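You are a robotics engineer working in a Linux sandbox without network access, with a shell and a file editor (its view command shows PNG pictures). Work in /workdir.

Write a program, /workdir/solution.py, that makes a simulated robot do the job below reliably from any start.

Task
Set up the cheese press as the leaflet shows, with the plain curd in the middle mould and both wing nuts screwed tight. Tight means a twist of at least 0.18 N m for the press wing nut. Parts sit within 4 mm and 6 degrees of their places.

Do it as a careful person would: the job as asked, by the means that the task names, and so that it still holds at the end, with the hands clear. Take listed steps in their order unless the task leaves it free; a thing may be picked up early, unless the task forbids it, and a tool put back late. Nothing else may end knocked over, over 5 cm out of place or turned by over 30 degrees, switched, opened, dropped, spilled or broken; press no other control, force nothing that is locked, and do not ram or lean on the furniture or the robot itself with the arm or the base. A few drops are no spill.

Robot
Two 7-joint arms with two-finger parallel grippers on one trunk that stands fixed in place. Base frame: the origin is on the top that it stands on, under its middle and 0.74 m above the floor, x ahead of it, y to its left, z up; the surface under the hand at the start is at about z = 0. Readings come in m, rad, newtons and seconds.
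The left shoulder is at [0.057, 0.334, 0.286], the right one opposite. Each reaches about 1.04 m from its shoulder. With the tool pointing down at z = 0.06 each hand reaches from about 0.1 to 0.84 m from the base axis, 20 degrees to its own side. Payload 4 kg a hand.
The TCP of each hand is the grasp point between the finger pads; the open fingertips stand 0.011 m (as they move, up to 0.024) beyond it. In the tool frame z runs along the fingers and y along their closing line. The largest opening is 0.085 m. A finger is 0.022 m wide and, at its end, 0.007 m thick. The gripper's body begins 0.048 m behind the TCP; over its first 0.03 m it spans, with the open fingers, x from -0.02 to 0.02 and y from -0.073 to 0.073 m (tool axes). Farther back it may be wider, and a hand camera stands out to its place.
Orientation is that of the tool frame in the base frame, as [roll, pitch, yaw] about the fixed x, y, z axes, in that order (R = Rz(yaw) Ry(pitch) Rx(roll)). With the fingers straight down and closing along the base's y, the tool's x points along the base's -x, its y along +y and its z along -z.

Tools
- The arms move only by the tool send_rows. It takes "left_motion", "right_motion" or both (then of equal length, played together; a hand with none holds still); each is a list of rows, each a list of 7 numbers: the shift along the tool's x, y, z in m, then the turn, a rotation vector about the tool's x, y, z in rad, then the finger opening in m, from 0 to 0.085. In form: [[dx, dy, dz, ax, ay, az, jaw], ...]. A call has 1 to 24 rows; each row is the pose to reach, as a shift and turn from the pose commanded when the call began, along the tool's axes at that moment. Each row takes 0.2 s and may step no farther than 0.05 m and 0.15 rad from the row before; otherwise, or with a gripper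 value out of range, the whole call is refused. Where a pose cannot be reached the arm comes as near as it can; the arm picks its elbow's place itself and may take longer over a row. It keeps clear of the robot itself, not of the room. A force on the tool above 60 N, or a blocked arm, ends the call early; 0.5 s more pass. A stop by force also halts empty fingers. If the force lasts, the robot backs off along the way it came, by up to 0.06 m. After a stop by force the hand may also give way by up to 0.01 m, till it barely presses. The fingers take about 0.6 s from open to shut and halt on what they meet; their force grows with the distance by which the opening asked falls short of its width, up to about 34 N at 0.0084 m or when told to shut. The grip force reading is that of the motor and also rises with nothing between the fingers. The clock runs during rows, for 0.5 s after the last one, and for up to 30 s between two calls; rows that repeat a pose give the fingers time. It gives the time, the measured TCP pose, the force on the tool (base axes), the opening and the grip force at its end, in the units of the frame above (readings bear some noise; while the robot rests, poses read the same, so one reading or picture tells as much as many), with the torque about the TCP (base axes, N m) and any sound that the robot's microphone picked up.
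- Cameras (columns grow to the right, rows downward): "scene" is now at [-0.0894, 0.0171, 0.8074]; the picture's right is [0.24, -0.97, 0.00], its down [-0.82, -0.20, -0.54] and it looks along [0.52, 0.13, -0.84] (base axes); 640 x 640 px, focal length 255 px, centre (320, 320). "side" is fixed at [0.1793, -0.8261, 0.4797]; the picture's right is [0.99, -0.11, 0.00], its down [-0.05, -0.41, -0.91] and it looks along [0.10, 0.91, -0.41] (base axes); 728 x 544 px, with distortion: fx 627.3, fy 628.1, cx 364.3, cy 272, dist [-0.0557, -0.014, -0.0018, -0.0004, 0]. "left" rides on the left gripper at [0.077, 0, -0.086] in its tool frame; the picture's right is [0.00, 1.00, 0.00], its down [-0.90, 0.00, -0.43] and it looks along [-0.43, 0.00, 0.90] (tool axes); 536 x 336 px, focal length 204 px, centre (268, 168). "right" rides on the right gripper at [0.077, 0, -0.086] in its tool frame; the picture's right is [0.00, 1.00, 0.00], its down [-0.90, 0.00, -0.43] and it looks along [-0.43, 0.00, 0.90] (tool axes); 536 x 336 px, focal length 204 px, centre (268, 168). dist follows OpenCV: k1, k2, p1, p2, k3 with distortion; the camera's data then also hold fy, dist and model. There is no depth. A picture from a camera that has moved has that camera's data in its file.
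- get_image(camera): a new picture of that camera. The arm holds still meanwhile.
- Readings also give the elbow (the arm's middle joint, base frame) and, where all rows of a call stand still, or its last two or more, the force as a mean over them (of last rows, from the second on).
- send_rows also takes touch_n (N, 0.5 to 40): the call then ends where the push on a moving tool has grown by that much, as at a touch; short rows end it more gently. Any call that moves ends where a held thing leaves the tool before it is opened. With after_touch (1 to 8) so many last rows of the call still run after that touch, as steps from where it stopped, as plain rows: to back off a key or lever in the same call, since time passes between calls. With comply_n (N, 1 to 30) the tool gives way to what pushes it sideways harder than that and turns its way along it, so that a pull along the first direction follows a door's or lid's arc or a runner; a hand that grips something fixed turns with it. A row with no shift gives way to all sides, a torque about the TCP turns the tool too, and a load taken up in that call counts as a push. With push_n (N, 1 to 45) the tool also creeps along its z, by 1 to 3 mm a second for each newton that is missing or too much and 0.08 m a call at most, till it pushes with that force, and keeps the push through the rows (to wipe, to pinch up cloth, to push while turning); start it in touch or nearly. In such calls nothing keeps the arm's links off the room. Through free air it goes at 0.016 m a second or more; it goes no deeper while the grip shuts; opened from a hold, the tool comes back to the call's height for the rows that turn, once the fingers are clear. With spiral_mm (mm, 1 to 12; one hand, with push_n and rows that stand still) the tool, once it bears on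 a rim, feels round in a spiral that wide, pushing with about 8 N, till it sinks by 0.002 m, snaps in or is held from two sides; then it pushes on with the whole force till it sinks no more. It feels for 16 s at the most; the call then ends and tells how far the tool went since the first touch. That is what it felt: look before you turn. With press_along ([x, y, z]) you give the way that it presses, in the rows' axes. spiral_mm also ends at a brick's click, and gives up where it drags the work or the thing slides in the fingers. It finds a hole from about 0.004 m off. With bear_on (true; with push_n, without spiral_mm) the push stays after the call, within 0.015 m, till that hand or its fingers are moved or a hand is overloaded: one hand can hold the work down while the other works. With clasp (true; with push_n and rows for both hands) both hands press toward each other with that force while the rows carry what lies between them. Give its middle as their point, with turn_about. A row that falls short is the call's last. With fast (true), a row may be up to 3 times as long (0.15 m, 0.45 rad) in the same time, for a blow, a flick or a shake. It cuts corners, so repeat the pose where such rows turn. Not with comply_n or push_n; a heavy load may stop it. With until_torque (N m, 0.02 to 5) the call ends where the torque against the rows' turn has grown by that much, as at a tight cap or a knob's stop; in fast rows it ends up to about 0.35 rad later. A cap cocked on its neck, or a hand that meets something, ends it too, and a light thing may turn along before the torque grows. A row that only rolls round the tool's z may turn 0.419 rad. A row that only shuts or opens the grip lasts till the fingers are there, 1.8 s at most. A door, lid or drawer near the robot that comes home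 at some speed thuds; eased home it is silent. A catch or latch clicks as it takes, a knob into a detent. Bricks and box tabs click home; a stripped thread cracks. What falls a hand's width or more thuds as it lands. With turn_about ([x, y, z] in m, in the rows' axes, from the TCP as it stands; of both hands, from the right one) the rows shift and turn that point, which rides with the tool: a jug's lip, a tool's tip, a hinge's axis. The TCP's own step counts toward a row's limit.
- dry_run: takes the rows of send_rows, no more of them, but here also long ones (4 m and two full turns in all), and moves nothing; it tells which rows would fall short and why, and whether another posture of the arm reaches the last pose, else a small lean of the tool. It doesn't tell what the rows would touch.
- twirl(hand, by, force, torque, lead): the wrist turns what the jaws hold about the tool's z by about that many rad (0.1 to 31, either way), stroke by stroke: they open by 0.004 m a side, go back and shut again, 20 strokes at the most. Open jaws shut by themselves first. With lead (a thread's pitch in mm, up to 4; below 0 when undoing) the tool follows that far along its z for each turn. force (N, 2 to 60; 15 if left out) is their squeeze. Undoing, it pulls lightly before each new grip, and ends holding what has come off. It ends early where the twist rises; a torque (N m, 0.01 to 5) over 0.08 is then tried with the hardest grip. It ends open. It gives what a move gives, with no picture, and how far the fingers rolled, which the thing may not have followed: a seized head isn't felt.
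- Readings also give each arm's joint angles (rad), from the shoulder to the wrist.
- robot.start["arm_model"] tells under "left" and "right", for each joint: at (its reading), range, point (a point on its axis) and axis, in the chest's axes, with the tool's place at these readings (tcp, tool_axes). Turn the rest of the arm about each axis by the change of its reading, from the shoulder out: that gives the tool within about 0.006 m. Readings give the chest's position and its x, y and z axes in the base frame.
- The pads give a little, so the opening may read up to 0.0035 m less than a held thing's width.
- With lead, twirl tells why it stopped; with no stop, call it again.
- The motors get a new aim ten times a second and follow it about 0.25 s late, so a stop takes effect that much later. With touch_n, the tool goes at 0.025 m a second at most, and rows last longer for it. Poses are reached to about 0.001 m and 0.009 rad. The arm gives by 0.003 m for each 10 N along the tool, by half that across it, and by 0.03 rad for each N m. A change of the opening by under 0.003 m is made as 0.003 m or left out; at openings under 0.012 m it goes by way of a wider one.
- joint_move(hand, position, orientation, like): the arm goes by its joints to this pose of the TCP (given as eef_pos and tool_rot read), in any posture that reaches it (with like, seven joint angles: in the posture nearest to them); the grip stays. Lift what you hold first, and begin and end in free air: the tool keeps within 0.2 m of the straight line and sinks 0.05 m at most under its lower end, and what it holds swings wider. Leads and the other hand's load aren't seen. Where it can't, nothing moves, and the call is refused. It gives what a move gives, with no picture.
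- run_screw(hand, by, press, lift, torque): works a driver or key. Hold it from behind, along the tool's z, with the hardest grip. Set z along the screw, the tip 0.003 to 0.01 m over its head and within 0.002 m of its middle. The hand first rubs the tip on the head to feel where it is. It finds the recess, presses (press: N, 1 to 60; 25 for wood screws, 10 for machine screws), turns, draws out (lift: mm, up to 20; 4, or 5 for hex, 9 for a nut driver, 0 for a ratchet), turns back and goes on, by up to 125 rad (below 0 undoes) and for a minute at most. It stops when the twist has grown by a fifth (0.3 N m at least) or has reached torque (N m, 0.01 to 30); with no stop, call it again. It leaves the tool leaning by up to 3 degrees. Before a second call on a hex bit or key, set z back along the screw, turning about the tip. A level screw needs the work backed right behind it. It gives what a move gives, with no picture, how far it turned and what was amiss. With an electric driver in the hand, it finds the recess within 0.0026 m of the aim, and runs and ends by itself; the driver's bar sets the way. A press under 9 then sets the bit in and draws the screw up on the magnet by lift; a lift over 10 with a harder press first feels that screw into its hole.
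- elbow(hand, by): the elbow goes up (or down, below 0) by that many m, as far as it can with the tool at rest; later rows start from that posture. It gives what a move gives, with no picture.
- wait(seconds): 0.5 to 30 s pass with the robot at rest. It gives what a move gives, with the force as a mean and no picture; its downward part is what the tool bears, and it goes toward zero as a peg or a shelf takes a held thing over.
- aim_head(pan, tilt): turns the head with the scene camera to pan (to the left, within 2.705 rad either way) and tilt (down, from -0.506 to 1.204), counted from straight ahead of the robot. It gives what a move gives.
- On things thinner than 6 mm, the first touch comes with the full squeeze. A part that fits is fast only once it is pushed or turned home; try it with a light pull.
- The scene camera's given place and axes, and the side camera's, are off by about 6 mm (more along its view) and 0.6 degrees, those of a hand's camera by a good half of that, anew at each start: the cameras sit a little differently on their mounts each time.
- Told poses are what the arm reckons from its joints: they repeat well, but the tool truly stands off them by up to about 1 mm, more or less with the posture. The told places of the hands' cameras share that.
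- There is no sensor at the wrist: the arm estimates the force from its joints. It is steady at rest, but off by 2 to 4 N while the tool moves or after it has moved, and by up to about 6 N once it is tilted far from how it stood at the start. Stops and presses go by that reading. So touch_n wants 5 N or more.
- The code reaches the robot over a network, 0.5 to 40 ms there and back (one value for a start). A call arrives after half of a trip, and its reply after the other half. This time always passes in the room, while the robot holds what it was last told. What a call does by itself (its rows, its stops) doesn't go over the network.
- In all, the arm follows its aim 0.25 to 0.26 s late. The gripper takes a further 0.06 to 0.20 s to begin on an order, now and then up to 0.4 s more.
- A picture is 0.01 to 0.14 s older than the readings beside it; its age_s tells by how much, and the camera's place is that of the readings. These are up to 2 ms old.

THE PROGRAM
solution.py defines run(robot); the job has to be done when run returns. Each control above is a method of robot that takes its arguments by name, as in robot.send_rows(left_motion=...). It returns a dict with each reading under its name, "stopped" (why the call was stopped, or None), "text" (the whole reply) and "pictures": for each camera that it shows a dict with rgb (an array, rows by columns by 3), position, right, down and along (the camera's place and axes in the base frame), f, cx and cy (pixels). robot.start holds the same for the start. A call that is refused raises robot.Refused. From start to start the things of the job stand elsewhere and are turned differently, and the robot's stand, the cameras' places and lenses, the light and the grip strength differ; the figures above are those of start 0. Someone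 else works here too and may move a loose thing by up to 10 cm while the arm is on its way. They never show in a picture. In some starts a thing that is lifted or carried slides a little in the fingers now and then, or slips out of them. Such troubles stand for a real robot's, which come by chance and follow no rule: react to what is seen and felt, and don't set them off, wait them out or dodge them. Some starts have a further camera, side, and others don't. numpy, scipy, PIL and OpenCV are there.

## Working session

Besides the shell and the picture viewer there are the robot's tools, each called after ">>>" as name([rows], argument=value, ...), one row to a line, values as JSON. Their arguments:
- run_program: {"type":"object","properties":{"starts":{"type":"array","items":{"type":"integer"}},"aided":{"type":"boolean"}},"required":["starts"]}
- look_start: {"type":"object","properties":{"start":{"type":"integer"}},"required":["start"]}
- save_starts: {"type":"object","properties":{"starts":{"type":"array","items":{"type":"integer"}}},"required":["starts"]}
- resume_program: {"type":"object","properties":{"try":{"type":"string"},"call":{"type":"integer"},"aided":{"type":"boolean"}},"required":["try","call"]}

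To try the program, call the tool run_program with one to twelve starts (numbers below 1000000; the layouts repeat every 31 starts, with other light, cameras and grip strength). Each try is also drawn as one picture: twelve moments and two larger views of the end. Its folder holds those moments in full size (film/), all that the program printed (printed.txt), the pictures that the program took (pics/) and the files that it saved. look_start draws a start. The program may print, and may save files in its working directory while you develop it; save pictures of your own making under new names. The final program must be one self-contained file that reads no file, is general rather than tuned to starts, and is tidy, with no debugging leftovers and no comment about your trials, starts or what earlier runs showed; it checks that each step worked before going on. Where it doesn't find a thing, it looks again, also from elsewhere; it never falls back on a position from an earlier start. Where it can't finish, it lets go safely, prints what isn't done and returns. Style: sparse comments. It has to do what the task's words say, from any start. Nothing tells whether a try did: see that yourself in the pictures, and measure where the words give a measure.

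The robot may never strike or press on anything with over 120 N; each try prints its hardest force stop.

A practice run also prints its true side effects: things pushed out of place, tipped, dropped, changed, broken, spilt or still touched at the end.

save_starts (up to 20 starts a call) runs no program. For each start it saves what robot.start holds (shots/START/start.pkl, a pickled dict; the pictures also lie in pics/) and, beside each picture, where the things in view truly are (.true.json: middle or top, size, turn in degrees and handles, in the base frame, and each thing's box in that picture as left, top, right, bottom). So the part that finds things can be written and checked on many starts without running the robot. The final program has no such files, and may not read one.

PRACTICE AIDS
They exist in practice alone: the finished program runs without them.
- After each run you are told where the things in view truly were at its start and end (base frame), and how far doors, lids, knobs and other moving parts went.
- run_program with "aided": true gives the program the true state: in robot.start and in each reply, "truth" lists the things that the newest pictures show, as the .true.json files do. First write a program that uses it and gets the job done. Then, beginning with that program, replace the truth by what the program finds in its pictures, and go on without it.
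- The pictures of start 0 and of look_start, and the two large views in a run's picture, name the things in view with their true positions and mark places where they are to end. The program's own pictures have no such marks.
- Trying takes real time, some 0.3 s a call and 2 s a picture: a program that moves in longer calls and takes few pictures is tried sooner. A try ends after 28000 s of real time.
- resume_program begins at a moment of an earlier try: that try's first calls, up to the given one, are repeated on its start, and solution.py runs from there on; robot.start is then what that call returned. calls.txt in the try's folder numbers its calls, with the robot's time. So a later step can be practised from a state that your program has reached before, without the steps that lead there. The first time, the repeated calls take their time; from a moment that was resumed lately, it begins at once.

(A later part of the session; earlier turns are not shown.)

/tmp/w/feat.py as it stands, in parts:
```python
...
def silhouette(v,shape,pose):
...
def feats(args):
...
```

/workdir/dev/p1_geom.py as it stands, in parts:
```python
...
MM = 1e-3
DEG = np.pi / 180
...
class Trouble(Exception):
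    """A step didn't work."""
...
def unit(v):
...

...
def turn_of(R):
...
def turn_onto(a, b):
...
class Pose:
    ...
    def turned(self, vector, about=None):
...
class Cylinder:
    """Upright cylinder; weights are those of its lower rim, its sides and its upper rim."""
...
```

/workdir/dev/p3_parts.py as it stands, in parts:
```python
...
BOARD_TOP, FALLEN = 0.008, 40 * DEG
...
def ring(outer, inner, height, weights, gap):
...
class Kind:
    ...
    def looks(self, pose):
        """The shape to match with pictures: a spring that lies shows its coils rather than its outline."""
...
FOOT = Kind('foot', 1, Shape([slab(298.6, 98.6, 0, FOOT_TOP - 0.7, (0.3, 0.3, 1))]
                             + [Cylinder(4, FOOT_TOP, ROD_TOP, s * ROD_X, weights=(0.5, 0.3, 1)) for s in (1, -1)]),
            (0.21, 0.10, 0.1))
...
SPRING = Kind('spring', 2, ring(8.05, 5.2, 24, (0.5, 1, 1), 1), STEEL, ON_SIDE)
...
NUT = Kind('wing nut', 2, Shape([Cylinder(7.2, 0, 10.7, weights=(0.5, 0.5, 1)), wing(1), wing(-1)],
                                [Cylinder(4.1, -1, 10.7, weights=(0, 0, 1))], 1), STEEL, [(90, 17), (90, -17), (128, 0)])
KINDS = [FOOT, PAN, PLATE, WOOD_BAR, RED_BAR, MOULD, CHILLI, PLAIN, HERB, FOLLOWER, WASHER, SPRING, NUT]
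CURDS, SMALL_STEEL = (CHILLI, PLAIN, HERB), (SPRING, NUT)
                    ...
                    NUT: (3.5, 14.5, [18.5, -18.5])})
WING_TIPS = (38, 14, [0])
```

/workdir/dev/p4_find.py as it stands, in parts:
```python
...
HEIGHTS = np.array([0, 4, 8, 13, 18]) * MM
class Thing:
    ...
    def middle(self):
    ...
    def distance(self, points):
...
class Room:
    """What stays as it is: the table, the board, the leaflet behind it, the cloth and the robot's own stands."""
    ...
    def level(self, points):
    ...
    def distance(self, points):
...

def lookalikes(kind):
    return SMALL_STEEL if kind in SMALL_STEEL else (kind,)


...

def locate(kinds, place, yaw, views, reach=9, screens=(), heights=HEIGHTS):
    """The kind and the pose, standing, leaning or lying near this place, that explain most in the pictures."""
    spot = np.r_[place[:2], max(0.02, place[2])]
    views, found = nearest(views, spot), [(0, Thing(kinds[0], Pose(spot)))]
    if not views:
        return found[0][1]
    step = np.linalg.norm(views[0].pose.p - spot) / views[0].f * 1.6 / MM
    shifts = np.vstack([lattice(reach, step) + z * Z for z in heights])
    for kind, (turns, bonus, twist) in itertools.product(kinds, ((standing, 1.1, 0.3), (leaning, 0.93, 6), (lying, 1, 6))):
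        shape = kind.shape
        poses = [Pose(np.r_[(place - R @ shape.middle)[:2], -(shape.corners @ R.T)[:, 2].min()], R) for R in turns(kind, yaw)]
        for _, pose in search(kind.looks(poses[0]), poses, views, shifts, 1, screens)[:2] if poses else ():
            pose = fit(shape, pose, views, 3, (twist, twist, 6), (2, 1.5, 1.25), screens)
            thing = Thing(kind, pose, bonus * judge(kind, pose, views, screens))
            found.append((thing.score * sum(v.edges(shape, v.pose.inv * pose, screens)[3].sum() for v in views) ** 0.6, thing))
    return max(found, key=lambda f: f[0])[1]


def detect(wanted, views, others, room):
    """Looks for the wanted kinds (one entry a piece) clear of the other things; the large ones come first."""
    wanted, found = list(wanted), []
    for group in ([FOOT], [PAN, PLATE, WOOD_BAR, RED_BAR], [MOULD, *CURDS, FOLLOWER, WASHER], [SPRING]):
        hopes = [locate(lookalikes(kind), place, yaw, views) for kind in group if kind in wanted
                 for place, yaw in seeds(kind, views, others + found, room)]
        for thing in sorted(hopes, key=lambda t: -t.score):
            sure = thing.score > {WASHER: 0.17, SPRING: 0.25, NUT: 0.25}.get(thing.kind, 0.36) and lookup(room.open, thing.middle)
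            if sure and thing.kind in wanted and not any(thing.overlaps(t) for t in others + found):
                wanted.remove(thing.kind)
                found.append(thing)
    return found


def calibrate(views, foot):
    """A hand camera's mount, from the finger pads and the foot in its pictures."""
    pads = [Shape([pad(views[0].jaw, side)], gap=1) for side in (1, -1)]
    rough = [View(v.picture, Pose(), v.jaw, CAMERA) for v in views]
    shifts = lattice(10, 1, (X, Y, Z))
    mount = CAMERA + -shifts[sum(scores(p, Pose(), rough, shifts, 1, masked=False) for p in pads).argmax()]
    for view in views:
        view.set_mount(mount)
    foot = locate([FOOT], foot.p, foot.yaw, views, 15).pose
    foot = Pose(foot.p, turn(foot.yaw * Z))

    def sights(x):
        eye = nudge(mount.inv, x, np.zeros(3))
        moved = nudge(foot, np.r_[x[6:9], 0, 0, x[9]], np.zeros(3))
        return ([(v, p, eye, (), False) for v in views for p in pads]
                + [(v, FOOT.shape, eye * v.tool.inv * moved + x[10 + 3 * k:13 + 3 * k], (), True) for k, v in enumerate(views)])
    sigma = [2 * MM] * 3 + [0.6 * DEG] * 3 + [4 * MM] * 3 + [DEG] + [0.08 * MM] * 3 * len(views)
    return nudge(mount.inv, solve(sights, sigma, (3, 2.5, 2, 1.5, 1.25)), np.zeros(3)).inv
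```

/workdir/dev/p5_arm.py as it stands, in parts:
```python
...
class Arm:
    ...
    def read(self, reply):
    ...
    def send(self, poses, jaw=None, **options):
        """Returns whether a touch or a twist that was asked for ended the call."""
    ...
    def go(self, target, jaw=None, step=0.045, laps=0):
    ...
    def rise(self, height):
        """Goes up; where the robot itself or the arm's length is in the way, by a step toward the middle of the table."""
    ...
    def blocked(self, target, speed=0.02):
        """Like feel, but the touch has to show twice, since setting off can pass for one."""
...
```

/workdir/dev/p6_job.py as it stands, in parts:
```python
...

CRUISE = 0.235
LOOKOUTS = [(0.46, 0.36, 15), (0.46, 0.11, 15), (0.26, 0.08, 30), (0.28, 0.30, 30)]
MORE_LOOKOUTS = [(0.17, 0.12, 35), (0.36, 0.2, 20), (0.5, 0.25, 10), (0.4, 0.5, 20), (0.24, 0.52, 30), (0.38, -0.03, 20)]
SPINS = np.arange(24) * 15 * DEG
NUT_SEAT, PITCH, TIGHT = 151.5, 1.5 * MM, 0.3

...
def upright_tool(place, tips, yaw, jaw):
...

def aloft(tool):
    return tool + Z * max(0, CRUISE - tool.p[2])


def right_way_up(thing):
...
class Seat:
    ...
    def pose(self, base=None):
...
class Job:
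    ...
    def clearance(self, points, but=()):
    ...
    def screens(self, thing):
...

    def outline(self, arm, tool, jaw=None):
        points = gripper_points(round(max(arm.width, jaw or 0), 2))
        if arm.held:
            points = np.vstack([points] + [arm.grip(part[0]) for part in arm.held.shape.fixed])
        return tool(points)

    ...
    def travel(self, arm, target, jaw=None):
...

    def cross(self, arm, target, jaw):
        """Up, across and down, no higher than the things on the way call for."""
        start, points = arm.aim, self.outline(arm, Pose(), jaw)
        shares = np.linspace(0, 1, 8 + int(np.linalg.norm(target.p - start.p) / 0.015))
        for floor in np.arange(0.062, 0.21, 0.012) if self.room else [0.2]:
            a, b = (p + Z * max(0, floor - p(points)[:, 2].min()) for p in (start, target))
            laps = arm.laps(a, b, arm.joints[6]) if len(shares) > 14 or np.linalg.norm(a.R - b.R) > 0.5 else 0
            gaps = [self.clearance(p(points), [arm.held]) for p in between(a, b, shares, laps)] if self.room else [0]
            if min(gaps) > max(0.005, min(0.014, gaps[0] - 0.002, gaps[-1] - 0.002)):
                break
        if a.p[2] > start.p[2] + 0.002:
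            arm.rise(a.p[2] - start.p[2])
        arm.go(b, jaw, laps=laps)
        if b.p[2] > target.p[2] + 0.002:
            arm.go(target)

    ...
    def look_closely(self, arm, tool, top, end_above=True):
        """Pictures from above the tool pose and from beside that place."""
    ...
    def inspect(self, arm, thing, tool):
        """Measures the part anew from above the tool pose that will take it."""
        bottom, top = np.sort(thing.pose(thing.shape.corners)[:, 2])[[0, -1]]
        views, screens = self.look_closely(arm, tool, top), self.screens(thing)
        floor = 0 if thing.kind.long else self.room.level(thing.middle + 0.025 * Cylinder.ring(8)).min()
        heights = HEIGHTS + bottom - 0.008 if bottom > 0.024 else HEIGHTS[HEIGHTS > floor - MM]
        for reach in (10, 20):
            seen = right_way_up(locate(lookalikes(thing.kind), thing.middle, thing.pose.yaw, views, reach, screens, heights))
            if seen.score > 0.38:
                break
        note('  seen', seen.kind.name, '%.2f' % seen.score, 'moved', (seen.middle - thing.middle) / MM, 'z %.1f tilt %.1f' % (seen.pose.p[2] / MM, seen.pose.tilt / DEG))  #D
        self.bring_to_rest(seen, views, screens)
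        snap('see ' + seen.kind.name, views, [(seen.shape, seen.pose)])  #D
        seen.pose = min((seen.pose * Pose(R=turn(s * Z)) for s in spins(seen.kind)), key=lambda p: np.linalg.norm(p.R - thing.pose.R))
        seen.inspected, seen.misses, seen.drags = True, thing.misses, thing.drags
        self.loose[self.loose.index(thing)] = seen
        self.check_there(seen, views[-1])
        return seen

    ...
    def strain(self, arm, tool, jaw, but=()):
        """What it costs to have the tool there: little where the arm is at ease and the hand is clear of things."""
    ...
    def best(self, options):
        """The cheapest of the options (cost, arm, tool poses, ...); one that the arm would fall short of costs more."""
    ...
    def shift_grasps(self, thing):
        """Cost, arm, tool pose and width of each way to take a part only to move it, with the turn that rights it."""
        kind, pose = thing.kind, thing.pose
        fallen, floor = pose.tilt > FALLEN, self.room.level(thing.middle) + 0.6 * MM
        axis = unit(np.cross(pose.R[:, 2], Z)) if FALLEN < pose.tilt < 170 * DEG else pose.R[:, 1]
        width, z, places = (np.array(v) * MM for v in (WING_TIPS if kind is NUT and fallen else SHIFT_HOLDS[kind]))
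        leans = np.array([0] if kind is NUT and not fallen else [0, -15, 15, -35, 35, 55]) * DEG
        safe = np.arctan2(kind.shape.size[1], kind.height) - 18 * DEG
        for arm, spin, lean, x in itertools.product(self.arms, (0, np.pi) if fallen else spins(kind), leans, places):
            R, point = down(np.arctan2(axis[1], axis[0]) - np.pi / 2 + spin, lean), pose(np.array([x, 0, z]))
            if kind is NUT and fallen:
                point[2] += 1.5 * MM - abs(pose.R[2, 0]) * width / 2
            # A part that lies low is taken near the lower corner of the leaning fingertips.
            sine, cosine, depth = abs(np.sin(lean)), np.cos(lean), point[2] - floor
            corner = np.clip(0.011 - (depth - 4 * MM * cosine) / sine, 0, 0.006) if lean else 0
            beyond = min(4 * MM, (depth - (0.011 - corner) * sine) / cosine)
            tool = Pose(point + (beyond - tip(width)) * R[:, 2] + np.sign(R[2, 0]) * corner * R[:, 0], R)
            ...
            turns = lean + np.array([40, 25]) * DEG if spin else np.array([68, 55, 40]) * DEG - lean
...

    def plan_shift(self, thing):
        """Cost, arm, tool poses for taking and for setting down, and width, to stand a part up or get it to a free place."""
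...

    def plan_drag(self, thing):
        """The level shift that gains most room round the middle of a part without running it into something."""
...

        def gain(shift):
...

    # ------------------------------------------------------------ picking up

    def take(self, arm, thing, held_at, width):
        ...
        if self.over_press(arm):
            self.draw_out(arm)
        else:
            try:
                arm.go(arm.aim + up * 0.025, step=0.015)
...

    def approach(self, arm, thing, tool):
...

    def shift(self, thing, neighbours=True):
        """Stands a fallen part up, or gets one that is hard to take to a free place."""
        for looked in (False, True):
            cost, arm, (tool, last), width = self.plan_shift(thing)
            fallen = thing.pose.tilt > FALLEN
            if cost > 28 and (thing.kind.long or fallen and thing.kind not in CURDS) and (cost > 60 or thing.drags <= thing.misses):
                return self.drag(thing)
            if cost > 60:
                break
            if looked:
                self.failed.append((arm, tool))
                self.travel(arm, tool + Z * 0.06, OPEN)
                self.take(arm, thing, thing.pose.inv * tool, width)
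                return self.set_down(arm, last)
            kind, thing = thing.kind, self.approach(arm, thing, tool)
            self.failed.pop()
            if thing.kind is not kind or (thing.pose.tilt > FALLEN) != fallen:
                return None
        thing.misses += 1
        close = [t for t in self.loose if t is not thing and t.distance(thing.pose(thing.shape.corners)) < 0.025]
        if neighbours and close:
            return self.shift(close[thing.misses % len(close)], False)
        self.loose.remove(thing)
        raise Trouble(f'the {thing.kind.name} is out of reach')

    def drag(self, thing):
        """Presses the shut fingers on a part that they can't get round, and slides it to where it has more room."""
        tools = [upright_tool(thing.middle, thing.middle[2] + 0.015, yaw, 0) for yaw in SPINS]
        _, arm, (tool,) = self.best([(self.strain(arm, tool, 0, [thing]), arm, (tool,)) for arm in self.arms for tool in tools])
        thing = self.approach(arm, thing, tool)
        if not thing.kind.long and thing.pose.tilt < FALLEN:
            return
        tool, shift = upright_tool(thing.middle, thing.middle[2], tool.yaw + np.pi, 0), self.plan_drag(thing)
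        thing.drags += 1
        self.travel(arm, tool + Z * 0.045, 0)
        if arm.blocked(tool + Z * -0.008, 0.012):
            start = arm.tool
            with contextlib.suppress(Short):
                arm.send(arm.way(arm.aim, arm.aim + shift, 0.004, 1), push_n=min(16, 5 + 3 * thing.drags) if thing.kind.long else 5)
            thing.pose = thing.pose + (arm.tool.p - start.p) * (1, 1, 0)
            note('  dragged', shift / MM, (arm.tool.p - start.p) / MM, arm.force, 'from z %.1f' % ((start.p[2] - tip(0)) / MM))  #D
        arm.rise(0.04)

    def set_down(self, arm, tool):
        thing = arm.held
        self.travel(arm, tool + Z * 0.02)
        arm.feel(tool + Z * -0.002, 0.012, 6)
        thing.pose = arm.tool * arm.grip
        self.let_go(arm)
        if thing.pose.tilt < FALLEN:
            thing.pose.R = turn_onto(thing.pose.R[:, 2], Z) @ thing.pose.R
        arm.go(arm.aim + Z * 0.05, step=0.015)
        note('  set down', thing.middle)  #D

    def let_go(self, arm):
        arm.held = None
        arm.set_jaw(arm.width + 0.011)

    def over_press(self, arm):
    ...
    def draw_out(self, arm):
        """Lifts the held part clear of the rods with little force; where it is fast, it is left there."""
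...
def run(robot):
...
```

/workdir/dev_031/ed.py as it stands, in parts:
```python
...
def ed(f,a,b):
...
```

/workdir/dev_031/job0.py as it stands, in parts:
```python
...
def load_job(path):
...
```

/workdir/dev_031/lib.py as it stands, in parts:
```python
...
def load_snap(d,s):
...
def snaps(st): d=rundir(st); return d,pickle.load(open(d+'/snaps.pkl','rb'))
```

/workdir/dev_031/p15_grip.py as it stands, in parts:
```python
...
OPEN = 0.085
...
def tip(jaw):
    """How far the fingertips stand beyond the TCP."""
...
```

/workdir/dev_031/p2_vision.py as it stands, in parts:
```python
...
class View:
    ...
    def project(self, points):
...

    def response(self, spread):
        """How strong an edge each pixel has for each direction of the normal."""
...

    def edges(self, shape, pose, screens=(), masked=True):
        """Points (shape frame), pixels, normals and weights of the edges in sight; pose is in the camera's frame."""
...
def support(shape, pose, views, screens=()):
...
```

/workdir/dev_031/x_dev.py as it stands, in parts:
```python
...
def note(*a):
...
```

View /workdir/pics/a.png

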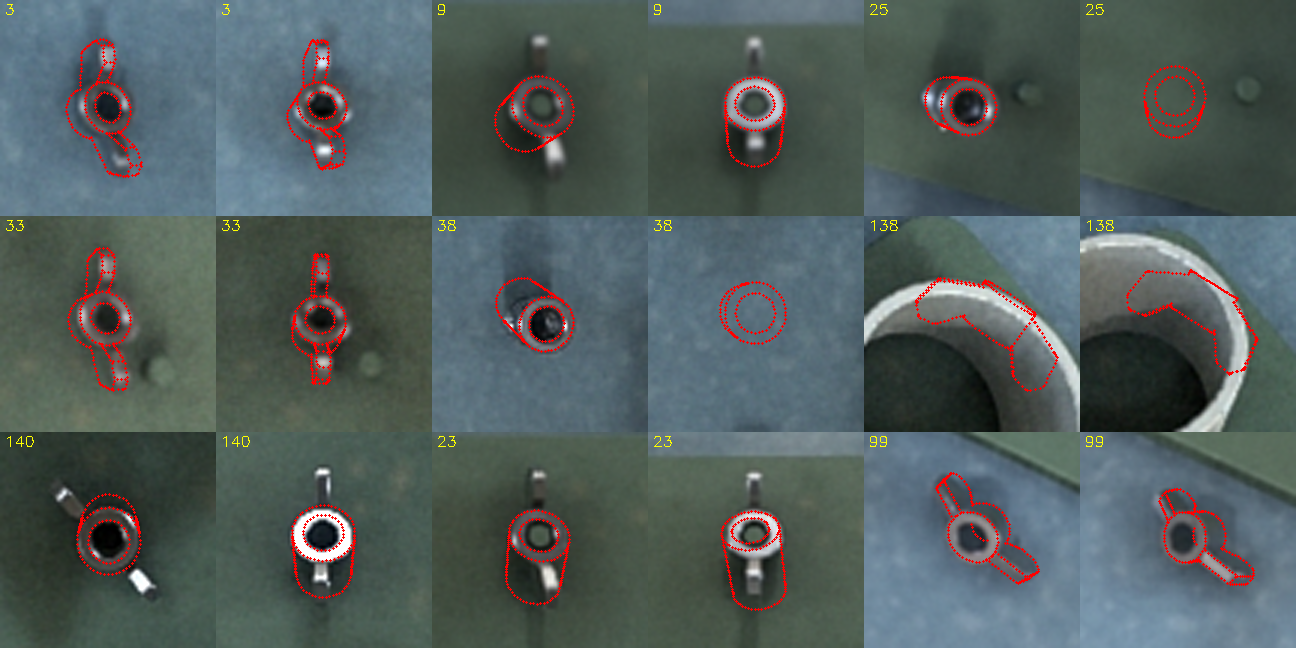

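```bash
cd /workdir && cat > /tmp/w/tune.py <<'E'
from dev.job0 import *
cases=pickle.load(open('/tmp/w/cases.pkl','rb')); F=pickle.load(open('/tmp/w/feats.pkl','rb')); by={k.name:k for k in KINDS}
rooms={}
for c,fs in zip(cases,F):
    if c['run'] not in rooms:
        st=sorted(glob.glob('runs/%s/state*.pkl'%c['run']))[0]; rooms[c['run']]=load_job(st[5:]).room
    for f in fs:
        k=by[f['name']]; pose=Pose(f['p'],f['R']); pts=pose(k.shape.corners)
        f['gap']=(pts[:,2]-rooms[c['run']].level(pts)).min()/MM
        f['gap2']=(pts[:,2].min()-np.median(rooms[c['run']].level(pts)))/MM
def lab(f): return f['name'][0]+('S' if f['tilt']<8 else 'L' if f['tilt']<40 else 'F' if f['tilt']<110 or f['name']=='spring' else 'U')
bonus=dict(standing=1.1,leaning=0.93,lying=1)
old=lambda f:f['judge']*bonus[f['cls']]*f['n']**0.6
truth={i:lab(max(fs,key=old)) for i,fs in enumerate(F) if fs}
for i in (130,131,132,133,134,136,137,79,84,85,103): truth[i]='sF'
for i in (154,156,99): truth[i]='wU'
truth[3]='wS'
false=(120,121,122,123,124,135,138,164,166,170,171,172)
for i in false+(25,38): truth.pop(i)
def margin(m):
    out={}
    for i,t in truth.items():
        good=max([m(f) for f in F[i] if lab(f)==t]+[1e-9]); bad=max(m(f) for f in F[i] if lab(f)!=t and not (t[1]=='S' and lab(f)==t[0]+'L'))
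        out[i]=good/bad
    return out
res=[]
for a,b,e,g,bs in itertools.product((0,0.3,0.6),(0,0.4,0.7,1),(1,3),(4,7,99),(1,1.1)):
    m=lambda f:f['sup']*f['n']**a*f['cov'][e]**b*dict(standing=bs,leaning=0.9,lying=1)[f['cls']]/(1+(f['gap2']/g)**2)**0.5
    r=margin(m); v=np.array(list(r.values()))
    res.append((np.mean(1/(1+np.exp((v-1)*25))),(v<1).sum(),a,b,e,g,bs,[i for i in r if r[i]<1]))
for r in sorted(res)[:10]: print(*r)
print('old',[i for i,v in margin(old).items() if v<1])
G=np.array([max([f for f in F[i] if lab(f)==t],key=lambda f:f['sup'])['gap2'] for i,t in truth.items()]); print('gap',np.percentile(G,[0,2,10,50,90,98,100]))
for i in false: f=max(F[i],key=lambda f:f['sup']*f['cov'][1]); print(i,'%.2f gap %.0f j %.2f'%(f['sup'],f['gap2'],f['judge']),end=' | ')
E
./py /tmp/w/tune.py
```

```text
0.00809393824049086 0 0 0.7 3 7 1 []
0.008254687368324739 0 0 0.4 3 7 1 []
0.008759300905364588 1 0 1 3 7 1 [69]
0.009066404697508775 0 0 0.4 1 7 1 []
0.009411831427404581 0 0 0.7 1 7 1 []
0.009489790850428345 1 0 1 3 4 1 [69]
0.00959861721375952 0 0.3 0.7 3 7 1 []
0.009607928741707303 1 0 0.7 3 4 1 [69]
0.009934248091324923 0 0.3 1 3 4 1 []
0.010390597435841696 0 0.3 1 3 7 1 []
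old [79, 84, 85, 99, 103, 130, 131, 133, 136, 137, 154, 156]
gap [-9.28 -4.85 -2.65 -0.39  1.18  2.18  2.66]
120 0.27 gap 12 j 0.15 | 121 0.38 gap 0 j 0.15 | 122 0.30 gap 7 j 0.13 | 123 0.34 gap 9 j 0.15 | 124 0.27 gap 5 j 0.01 | 135 0.40 gap -5 j 0.11 | 138 0.42 gap 5 j 0.21 | 164 0.40 gap -6 j 0.13 | 166 0.43 gap -3 j 0.22 | 170 0.41 gap 0 j 0.16 | 171 0.36 gap 9 j 0.21 | 172 0.41 gap -4 j 0.12 | 
```

```bash
cd /workdir && cat > /tmp/w/tune2.py <<'E'
src=open('/tmp/w/tune.py').read(); exec(src[:src.index('res=[]')])
for bs,bl,b,g in ((1.1,0.93,0.6,7),(1.05,0.9,0.6,7),(1,0.85,0.6,7),(1.05,0.9,0.8,7),(1.05,0.9,0.6,5)):
    m=lambda f:f['sup']*f['cov'][3]**b*dict(standing=bs,leaning=bl,lying=1)[f['cls']]/(1+(f['gap2']/g)**2)**0.5
    r=margin(m); print(bs,bl,b,g,[(i,round(r[i],2)) for i in sorted(r,key=r.get)[:7]], 'lean',[i for i,t in truth.items() if t[1]=='S' and lab(max(F[i],key=m))[1]=='L'])
E
./py /tmp/w/tune2.py | sed 's/np.float64//g'
```

```text
1.1 0.93 0.6 7 [(69, (1.01)), (156, (1.02)), (152, (1.05)), (49, (1.05)), (41, (1.06)), (154, (1.07)), (44, (1.09))] lean [37]
1.05 0.9 0.6 7 [(69, (1.01)), (152, (1.05)), (49, (1.05)), (41, (1.06)), (156, (1.07)), (44, (1.09)), (154, (1.12))] lean [37]
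1 0.85 0.6 7 [(69, (1.01)), (152, (1.05)), (49, (1.05)), (41, (1.06)), (44, (1.09)), (156, (1.13)), (73, (1.15))] lean [37]
1.05 0.9 0.8 7 [(69, (1.0)), (152, (1.05)), (49, (1.05)), (41, (1.07)), (156, (1.07)), (154, (1.1)), (44, (1.1))] lean [3, 37]
1.05 0.9 0.6 5 [(69, (1.0)), (41, (1.04)), (152, (1.05)), (49, (1.06)), (156, (1.07)), (44, (1.1)), (154, (1.13))] lean [37, 147]
```

```bash
cd /workdir && cat dev/ed.py && cat > /tmp/w/e1.py <<'E'
from dev.ed import ed
ed('p2_vision.py','''    def response(self, spread):''','''    def silhouette(self, shape, pose, grow):
        mask = np.zeros_like(self.free)
        for solid in shape.solids:
            cv2.fillConvexPoly(mask, cv2.convexHull(self.project(pose(solid.corners)).round().astype(np.int32)), 1)
        return cv2.dilate(mask, np.ones((2 * grow + 1,) * 2)) > 0

    def apart_from(self, things):
        """The same picture without the glitter that these things account for."""
        view = copy.copy(self)
        for thing in things:
            view.glitter = view.glitter * ~self.silhouette(thing.shape, thing.pose, 2)
        return view

    def response(self, spread):''')
ed('p3_parts.py','(128, 0)]','(132, 0)]')
ed('p4_find.py','''def lookalikes(kind):''','''def merit(thing, views, screens, room):
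    """Ranks rival readings of one place by how well they match and by how much they explain."""
    kind, shape, pose = thing.kind, thing.shape, thing.pose
    if kind not in SMALL_STEEL:
        return thing.score * sum(v.edges(shape, v.pose.inv * pose, screens)[3].sum() for v in views) ** 0.6
    corners = pose(shape.corners)
    gap = corners[:, 2].min() - np.median(room.level(corners))
    detail = sum((v.response(0)[:, v.silhouette(shape, pose, 1) & (v.free > 0)].max(0) / 255 - 0.3).clip(0).sum() for v in views)
    return support(kind.looks(pose), pose, views, screens) * detail ** 0.6 / np.hypot(1, gap / (7 * MM))


def lookalikes(kind):''')
ed('p4_find.py','''def locate(kinds, place, yaw, views, reach=9, screens=(), heights=HEIGHTS):''','''def locate(kinds, place, yaw, views, room, reach=9, screens=(), heights=HEIGHTS):''')
ed('p4_find.py','''heights, 1, screens)[:2] if poses''' if 0 else '''shifts, 1, screens)[:2] if poses else ():''','''shifts, 1, screens)[:2 + (kind in SMALL_STEEL)] if poses else ():''')
ed('p4_find.py','''            found.append((thing.score * sum(v.edges(shape, v.pose.inv * pose, screens)[3].sum() for v in views) ** 0.6, thing))''','''            found.append((merit(thing, views, screens, room) * (bonus if kind in SMALL_STEEL else 1), thing))''')
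ed('p4_find.py','''        hopes = [locate(lookalikes(kind), place, yaw, views) for kind''','''        views = [v.apart_from(others + found) for v in views] if SPRING in group else views
        hopes = [locate(lookalikes(kind), place, yaw, views, room) for kind''')
ed('p4_find.py','foot.p, foot.yaw, views, 15).pose','foot.p, foot.yaw, views, None, 15).pose')
ed('p6_job.py','foot.p, foot.yaw, views, 15)','foot.p, foot.yaw, views, self.room, 15)')
ed('p6_job.py','''        views, screens = self.look_closely(arm, tool, top), self.screens(thing)
        floor =''','''        views, screens = [self.single_out(thing, v) for v in self.look_closely(arm, tool, top)], self.screens(thing)
        floor =''')
ed('p6_job.py','thing.pose.yaw, views, reach, screens, heights))','thing.pose.yaw, views, self.room, reach, screens, heights))')
ed('p6_job.py','''    def outline(self, arm, tool, jaw=None):''','''    def single_out(self, thing, view):
        return view.apart_from(t for t in self.loose + self.fitted if t is not thing and t.kind not in SMALL_STEEL)

    def outline(self, arm, tool, jaw=None):''')
E
./py /tmp/w/e1.py; ls runs | grep -c ^005; cat shots/28/pics/000_scene.true.json | head -c 900
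```

```text
import sys
def ed(f,a,b):
    s=open('/workdir/dev/'+f).read(); assert s.count(a)==1,(f,a,s.count(a)); open('/workdir/dev/'+f,'w').write(s.replace(a,b))
8
{"time_s": 0.0, "things": [{"name": "cheese press foot", "centre": [0.38, -0.05, 0.088], "size": [0.3, 0.1, 0.16], "yaw": -90.0, "tilt": 0, "foot_top_z": [0.008, 0.169], "box": [273, 283, 366, 331]}, {"name": "whey pan", "centre": [0.495, 0.225, 0.014], "size": [0.286, 0.062, 0.011], "yaw": -90.0, "tilt": 0, "foot_top_z": [0.008, 0.019], "box": [197, 283, 279, 303]}, {"name": "draining plate", "centre": [0.405, 0.24, 0.016], "size": [0.2, 0.053, 0.016], "yaw": -90.0, "tilt": 0, "foot_top_z": [0.008, 0.024], "box": [201, 306, 263, 325]}, {"name": "cheese mould", "centre": [0.5, -0.243, 0.03], "size": [0.052, 0.052, 0.043], "yaw": -90.0, "tilt": 0, "foot_top_z": [0.008, 0.051], "box": [362, 270, 378, 289]}, {"name": "chilli curd", "centre": [0.387, -0.354, 0.021], "size": [0.042, 0.042, 0.026], "yaw": 120.0, "tilt": 0, "foot_top_z": [0.008, 0.034], "box": [400, 298, 415, 312]}, {"name": "c
```

```bash
cd /workdir && cat > /tmp/w/surv.py <<'E'
from dev.lib import *
import json, multiprocessing as mp
by={id(k.shape):k for k in KINDS}
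def truth(st):
    out={}
    for f in glob.glob('shots/%d/pics/*.true.json'%(st%31)):
        for t in json.load(open(f))['things']:
            if 'spring' in t['name'] or 'nut' in t['name']: out[tuple(t['centre'])]=(t['name'],t['tilt'])
    return out
def work(run):
    d,S=snaps(run); calls=sorted({s['call'] for s in S if s['name']=='survey'}); lines=[]
    ss=[load_snap(d,s) for s in S if s['name']=='survey' and s['call']==calls[0]]
    V=[s[0] for s in ss]; room=Room(V); things=[Thing(by[id(sh)],p) for sh,p in ss[0][1]]
    big=[t for t in things if t.kind not in SMALL_STEEL]+detect([FOOT],V,[],room)
    t0=time.process_time(); found=detect([SPRING,NUT]*3,V,big,room); T=truth(int(run.split('start')[1])); out=[]
    for t in found:
        c=min(T,key=lambda c:np.linalg.norm(np.array(c[:2])-t.middle[:2])); e=np.linalg.norm(np.array(c[:2])-t.middle[:2])/MM
        ok=e<7 and t.kind.name[-3:] in T[c][0] and abs(min(T[c][1],180-T[c][1] if t.kind is SPRING else 999)-right_way_up(t).pose.tilt/DEG)<25
        out.append('%.2f'%t.score if ok else '[%s t%.0f %.2f e%.0f vs %s %d]'%(t.kind.name[:3],t.pose.tilt/DEG,t.score,e,T[c][0][-4:],T[c][1]))
    return '%s L%d n%d/%d %.0fs '%(run,int(run.split('start')[1])%31,len(found),len(T),time.process_time()-t0)+' '.join(out)
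runs=[r for r in sorted(os.listdir('runs')) if r[:3] in sys.argv[1:] and os.path.exists('runs/%s/snaps.pkl'%r) and any(s['name']=='survey' and s['call']<60 for s in snaps(r)[1])]
with mp.Pool(2) as P:
    for l in P.imap(work,runs): print(l)
E
time ./py /tmp/w/surv.py 031 033
```

```text
031_start1023 L0 n4/1 8s [spr t0 0.70 e64 vs ring 0] 0.67 [win t0 0.60 e104 vs ring 0] [win t0 0.56 e53 vs ring 0]
031_start1027 L4 n4/1 8s [spr t0 0.74 e66 vs ring 0] 0.73 [win t0 0.57 e85 vs ring 0] [win t0 0.46 e162 vs ring 0]
031_start1028 L5 n4/1 9s [spr t0 0.79 e105 vs ring 0] 0.74 [win t0 0.58 e49 vs ring 0] [win t0 0.50 e105 vs ring 0]
031_start1030 L7 n4/1 8s [spr t0 0.74 e37 vs ring 0] 0.70 [win t0 0.59 e74 vs ring 0] [win t0 0.52 e140 vs ring 0]
031_start1032 L9 n4/1 8s 0.73 [spr t0 0.71 e64 vs ring 0] [win t0 0.54 e133 vs ring 0] [win t0 0.43 e93 vs ring 0]
031_start1034 L11 n4/1 8s [spr t0 0.79 e69 vs ring 0] 0.68 [win t0 0.52 e36 vs ring 0] [win t0 0.47 e141 vs ring 0]
031_start1035 L12 n4/1 8s 0.78 [spr t0 0.61 e156 vs ring 0] [win t0 0.56 e123 vs ring 0] [win t0 0.49 e142 vs ring 0]
031_start1038 L15 n4/1 8s 0.79 [win t0 0.60 e64 vs ring 0] [spr t0 0.60 e96 vs ring 0] [win t0 0.57 e155 vs ring 0]
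031_start1039 L16 n4/1 8s 0.75 [spr t0 0.70 e116 vs ring 0] [win t89 0.53 e126 vs ring 0] [win t0 0.51 e76 vs ring 0]
031_start1042 L19 n4/1 8s 0.75 [spr t0 0.69 e86 vs ring 0] [win t0 0.60 e167 vs ring 0] [win t0 0.58 e37 vs ring 0]
031_start1047 L24 n4/1 8s 0.72 [spr t0 0.63 e100 vs ring 0] [win t92 0.53 e92 vs ring 0] [win t0 0.47 e141 vs ring 0]
031_start1051 L28 n4/1 8s [spr t0 0.72 e104 vs ring 90] [win t0 0.59 e65 vs ring 90] [win t0 0.48 e149 vs ring 90] 0.40
033_start1023 L0 n4/1 8s 0.69 [spr t0 0.67 e64 vs ring 0] [win t0 0.59 e105 vs ring 0] [win t0 0.54 e52 vs ring 0]
033_start1030 L7 n4/1 7s [spr t0 0.74 e36 vs ring 0] 0.72 [win t0 0.58 e75 vs ring 0] [win t0 0.42 e139 vs ring 0]
033_start1034 L11 n4/1 8s [spr t0 0.79 e69 vs ring 0] 0.67 [win t0 0.51 e36 vs ring 0] [win t0 0.46 e141 vs ring 0]
033_start1039 L16 n4/1 8s 0.75 [spr t0 0.69 e116 vs ring 0] [win t89 0.53 e126 vs ring 0] [win t0 0.52 e77 vs ring 0]
033_start1042 L19 n5/1 8s 0.75 [spr t0 0.72 e86 vs ring 0] [win t0 0.60 e167 vs ring 0] [win t0 0.57 e38 vs ring 0] [win t90 0.28 e357 vs ring 0]
033_start1047 L24 n4/1 8s 0.73 [spr t0 0.58 e100 vs ring 0] [win t92 0.53 e92 vs ring 0] [win t0 0.47 e142 vs ring 0]
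033_start1051 L28 n4/1 8s [spr t0 0.72 e104 vs ring 90] [win t0 0.59 e65 vs ring 90] [win t0 0.48 e149 vs ring 90] 0.40
real	1m55.309s
user	3m28.480s
sys	0m7.680s
```

```bash
cd /workdir && cat > /tmp/w/e2.py <<'E'
from dev.ed import ed
ed('p3_parts.py','WING_TIPS = (38, 14, [0])','WING_TIPS = (39, 14, [0])')
ed('p6_job.py','''def aloft(tool):
    return tool + Z * max(0, CRUISE - tool.p[2])
''','''def aloft(tool, height=CRUISE):
    """The pose over the tool; a great lean is cut to one that the wrist allows on any heading."""
    lean = np.pi - tool.tilt
    if lean > STEEP:
        tool = tool.turned(turn_of(turn_onto(tool.R[:, 2], -Z)) * (1 - 20 * DEG / lean))
    return tool + Z * max(0, height - tool.p[2])
''')
ed('p6_job.py','CRUISE = 0.235\n','CRUISE, STEEP = 0.235, 37 * DEG\n')
ed('p6_job.py','''    def cross(self, arm, target, jaw):
        """Up, across''','''    def cross(self, arm, target, jaw):
        if np.linalg.norm(arm.aim.R - target.R) > 0.3:
            for tool in (arm.aim, target):
                if np.pi - tool.tilt > STEEP:
                    self.hop(arm, aloft(tool, 0.12), jaw)
        self.hop(arm, target, jaw)

    def hop(self, arm, target, jaw):
        """Up, across''')
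ed('p6_job.py','''np.array([0] if kind is NUT and not fallen else [0, -15, 15, -35, 35, 55]) * DEG''','''np.array([0, -15, 15, -35, 35, 55][:1 + 2 * fallen if kind is NUT else 6]) * DEG''')
s=open('/workdir/dev/p6_job.py').read()
a=s.index('    def plan_drag(self, thing):'); b=s.index('    # ------------------------------------------------------------ picking up')
s=s[:a]+'''    def gain(self, thing, shift):
        """The room that a part has round its middle after a level shift; negative if it would run into something."""
        points = thing.pose(np.vstack([part[0] for part in thing.shape.fixed])) + Z * 1.5 * MM
        waist = points[np.linalg.norm(points - thing.middle, axis=1) < 0.06]
        gaps = [self.clearance(points + share * shift, [thing]) for share in np.linspace(0, 1, 6)]
        falls = self.room.level(thing.middle + 1.3 * shift) != self.room.level(thing.middle)
        return self.clearance(waist + shift, [thing]) - 0.1 * np.linalg.norm(shift) - (falls or min(gaps) < min(gaps[0], 0.003) - MM)

    def plan_push(self, thing):
        """Cost, arm, and tool poses before and after a push with the side of the fingertips."""
        found = []
        for way in Cylinder.ring(16):
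            behind = thing.middle - way * (((thing.middle - thing.pose(thing.shape.corners)) @ way).max() + 0.016)
            tips, gain = self.room.level(behind + 0.018 * Cylinder.ring(12)).max() + 1.5 * MM, self.gain(thing, way * PUSH)
            for arm, spin in itertools.product(self.arms, (0, np.pi)):
                tool = upright_tool(behind, tips, np.arctan2(way[1], way[0]) + spin, 0.006)
                tools = tool, tool + way * (PUSH + 0.005)
                found.append((max(self.strain(arm, t, 0.006, [thing]) for t in tools) + 600 * (0.03 - gain), arm, tools))
        return self.best(found)

'''+s[b:]
a=s.index('    def drag(self, thing):'); b=s.index('    def set_down(self')
s=s[:a]+'''    def drag(self, thing):
        """Presses the shut fingers on a long part that they can't get round, and slides it to where it has more room."""
        tools = [upright_tool(thing.middle, thing.middle[2] + 0.015, yaw, 0) for yaw in SPINS]
        _, arm, (tool,) = self.best([(self.strain(arm, tool, 0, [thing]), arm, (tool,)) for arm in self.arms for tool in tools])
        thing = self.approach(arm, thing, tool)
        tool = upright_tool(thing.middle, thing.middle[2], tool.yaw + np.pi, 0)
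        shift = max((way * length for way in Cylinder.ring(16) for length in (0.025, 0.045, 0.07)), key=lambda s: self.gain(thing, s))
        thing.drags += 1
        self.travel(arm, tool + Z * 0.045, 0)
        if arm.blocked(tool + Z * -0.008, 0.012):
            start = arm.tool
            with contextlib.suppress(Short):
                arm.send(arm.way(arm.aim, arm.aim + shift, 0.004, 1), push_n=min(16, 5 + 3 * thing.drags))
            thing.pose = thing.pose + (arm.tool.p - start.p) * (1, 1, 0)
            note('  dragged', shift / MM, (arm.tool.p - start.p) / MM, arm.force, 'from z %.1f' % ((start.p[2] - tip(0)) / MM))  #D
        arm.rise(0.04)

    def push(self, thing):
        """Pushes a small part that the fingers can't get round away from what it lies against."""
        cost, arm, (tool, last) = self.plan_push(thing)
        note('  push', arm.name, 'cost %.1f' % cost, tool.p / MM, last.p / MM)  #D
        thing.drags += 1
        self.failed.append((arm, tool))
        if cost < 60:
            self.travel(arm, tool + Z * (thing.kind.height + 0.015), 0.006)
            if not arm.blocked(tool, 0.015):
                arm.blocked(last, 0.015)
                thing.pose = thing.pose + (arm.tool.p - tool.p) * (1, 1, 0) * PUSH / (PUSH + 0.005)
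                self.travel(arm, arm.aim + unit(tool.p - last.p) * 0.004)
            note('  pushed', (arm.tool.p - last.p) / MM)  #D
            arm.rise(0.04)

'''+s[b:]
a=s.index('    def shift(self, thing'); b=s.index('    def drag(self')
s=s[:a]+'''    def shift(self, thing, neighbours=True):
        """Stands a fallen part up, or gets one that is hard to take to a free place."""
        for looked in (False, True):
            cost, arm, (tool, last), width = self.plan_shift(thing)
            kind, fallen = thing.kind, thing.pose.tilt > FALLEN
            awkward = cost > 28 + 12 * fallen and (cost > 60 or thing.drags <= thing.misses)
            if awkward and kind.long:
                return self.drag(thing)
            if awkward and fallen and thing.drags < 4:
                if looked:
                    return self.push(thing)
                _, arm, (tool, _) = self.plan_push(thing)
                tool = tool + (thing.middle - tool.p) * (1, 1, 0)
            elif cost > 60:
                break
            elif looked:
                self.failed.append((arm, tool))
                self.travel(arm, tool + Z * 0.06, OPEN)
                self.take(arm, thing, thing.pose.inv * tool, width)
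                return self.set_down(arm, last)
            thing = self.approach(arm, thing, tool)
            self.failed.pop()
            if thing.kind is not kind or (thing.pose.tilt > FALLEN) != fallen:
                return None
        thing.misses += 1
        close = [t for t in self.loose if t is not thing and t.distance(thing.pose(thing.shape.corners)) < 0.025]
        if neighbours and close and thing.score > 0.3:
            return self.shift(close[thing.misses % len(close)], False)
        self.loose.remove(thing)
        raise Trouble(f'the {thing.kind.name} is out of reach')

'''+s[b:]
s=s.replace('NUT_SEAT, PITCH, TIGHT = 151.5, 1.5 * MM, 0.3','NUT_SEAT, PITCH, TIGHT, PUSH = 151.5, 1.5 * MM, 0.3, 0.025')
s=s.replace('''                self.travel(arm, arm.aim + unit(tool.p - last.p) * 0.004)
''','''                arm.go(arm.aim + unit(tool.p - last.p) * 0.004)
''')
s=s.replace('''                    self.draw_out(arm)
                self.set_down(arm, arm.taken_at)''','''                    self.draw_out(arm)
                self.failed.append((arm, arm.taken_at))
                self.set_down(arm, arm.taken_at)''')
open('/workdir/dev/p6_job.py','w').write(s)
E
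./py /tmp/w/e2.py; cat /tmp/t1.py | head -30; ls runs/031_start1047/state* runs/031_start1039/state* runs/031_start1051/state*
```

```text
from dev.job0 import *
Job.feasible=lambda *a: True
import dev.lib as L; L.note=print
import time
for p in ('031_start1039/state974.pkl','031_start1047/state929.pkl','031_start1051/state633.pkl'):
    job=load_job(p)
    for t in job.loose:
        if t.pose.tilt>FALLEN:
            t0=time.time(); job.plan_shift(t); print(t.kind.name,time.time()-t0, job.plan_drag(t))
job=load_job('031_start1034/state42.pkl')
pan=[t for t in job.loose if t.kind is PAN][0]; pan.pose=Pose((0.468,0.229,0.008),turn(-87*DEG*Z))
job.plan(pan,next_seat(job)); job.plan_shift(pan); t0=time.time(); print(job.plan_drag(pan),time.time()-t0)
runs/031_start1039/state133.pkl
runs/031_start1039/state173.pkl
runs/031_start1039/state210.pkl
runs/031_start1039/state248.pkl
runs/031_start1039/state347.pkl
runs/031_start1039/state42.pkl
runs/031_start1039/state480.pkl
runs/031_start1039/state530.pkl
runs/031_start1039/state569.pkl
runs/031_start1039/state610.pkl
runs/031_start1039/state655.pkl
runs/031_start1039/state699.pkl
runs/031_start1039/state750.pkl
runs/031_start1039/state819.pkl
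runs/031_start1039/state860.pkl
runs/031_start1039/state87.pkl
runs/031_start1039/state898.pkl
runs/031_start1039/state937.pkl
runs/031_start1039/state974.pkl
runs/031_start1047/state132.pkl
runs/031_start1047/state171.pkl
runs/031_start1047/state213.pkl
runs/031_start1047/state255.pkl
runs/031_start1047/state298.pkl
runs/031_start1047/state353.pkl
runs/031_start1047/state399.pkl
runs/031_start1047/state41.pkl
runs/031_start1047/state444.pkl
runs/031_start1047/state509.pkl
runs/031_start1047/state575.pkl
runs/031_start1047/state614.pkl
runs/031_start1047/state653.pkl
runs/031_start1047/state770.pkl
runs/031_start1047/state814.pkl
runs/031_start1047/state855.pkl
runs/031_start1047/state891.pkl
runs/031_start1047/state90.pkl
runs/031_start1047/state929.pkl
runs/031_start1051/state126.pkl
runs/031_start1051/state163.pkl
runs/031_start1051/state198.pkl
runs/031_start1051/state238.pkl
runs/031_start1051/state281.pkl
runs/031_start1051/state325.pkl
runs/031_start1051/state370.pkl
runs/031_start1051/state411.pkl
runs/031_start1051/state42.pkl
runs/031_start1051/state493.pkl
runs/031_start1051/state539.pkl
runs/031_start1051/state581.pkl
runs/031_start1051/state633.pkl
runs/031_start1051/state87.pkl
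```

```bash
cd /workdir && cat > /tmp/w/t1.py <<'E'
from dev.job0 import *
Job.feasible=lambda *a: True
import dev.lib as L; L.note=print
for p in ('031_start1039/state974.pkl','031_start1047/state929.pkl','031_start1051/state633.pkl'):
    job=load_job(p)
    for t in job.loose:
        if t.pose.tilt>FALLEN:
            print(t.kind.name,t.middle/MM,t.pose.tilt/DEG)
            t0=time.time(); job.plan_shift(t); t1=time.time(); c,a,(x,y)=job.plan_push(t); print('  push %.1f'%c,a.name,x.p/MM,y.p/MM,'%.1fs %.1fs'%(t1-t0,time.time()-t1))
E
./py /tmp/w/t1.py
```

```text
wing nut [209.81 -66.84   9.11] 92.15677481761092
  shift cost 14.2 ('left', array([-2., -5.,  8.]), '15', array([ 0.41, -0.25,  0.03]), '55')
  push 4.9 left [234.95 -66.84  33.91] [204.95 -66.84  33.91] 1.2s 0.8s
wing nut [208.14 148.21   7.81] 89.07064223059226
  shift cost 92.9 ('right', array([ 2., -7., 14.]), '0', array([0.43, 0.39, 0.03]), '68')
  push 5.0 right [235.11 148.21  33.91] [205.11 148.21  33.91] 0.3s 0.7s
spring [203.83 -29.3    7.91] 88.08525614694214
  shift cost 8.0 ('left', array([ 0.,  4., 15.]), '15', array([0.4 , 0.16, 0.03]), '68')
  push 3.0 right [232.1  -29.3   33.91] [202.1  -29.3   33.91] 1.1s 0.8s
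```

```bash
cd /workdir && ./mk dev/x_dev.py
```

```text
1845 solution.py
```

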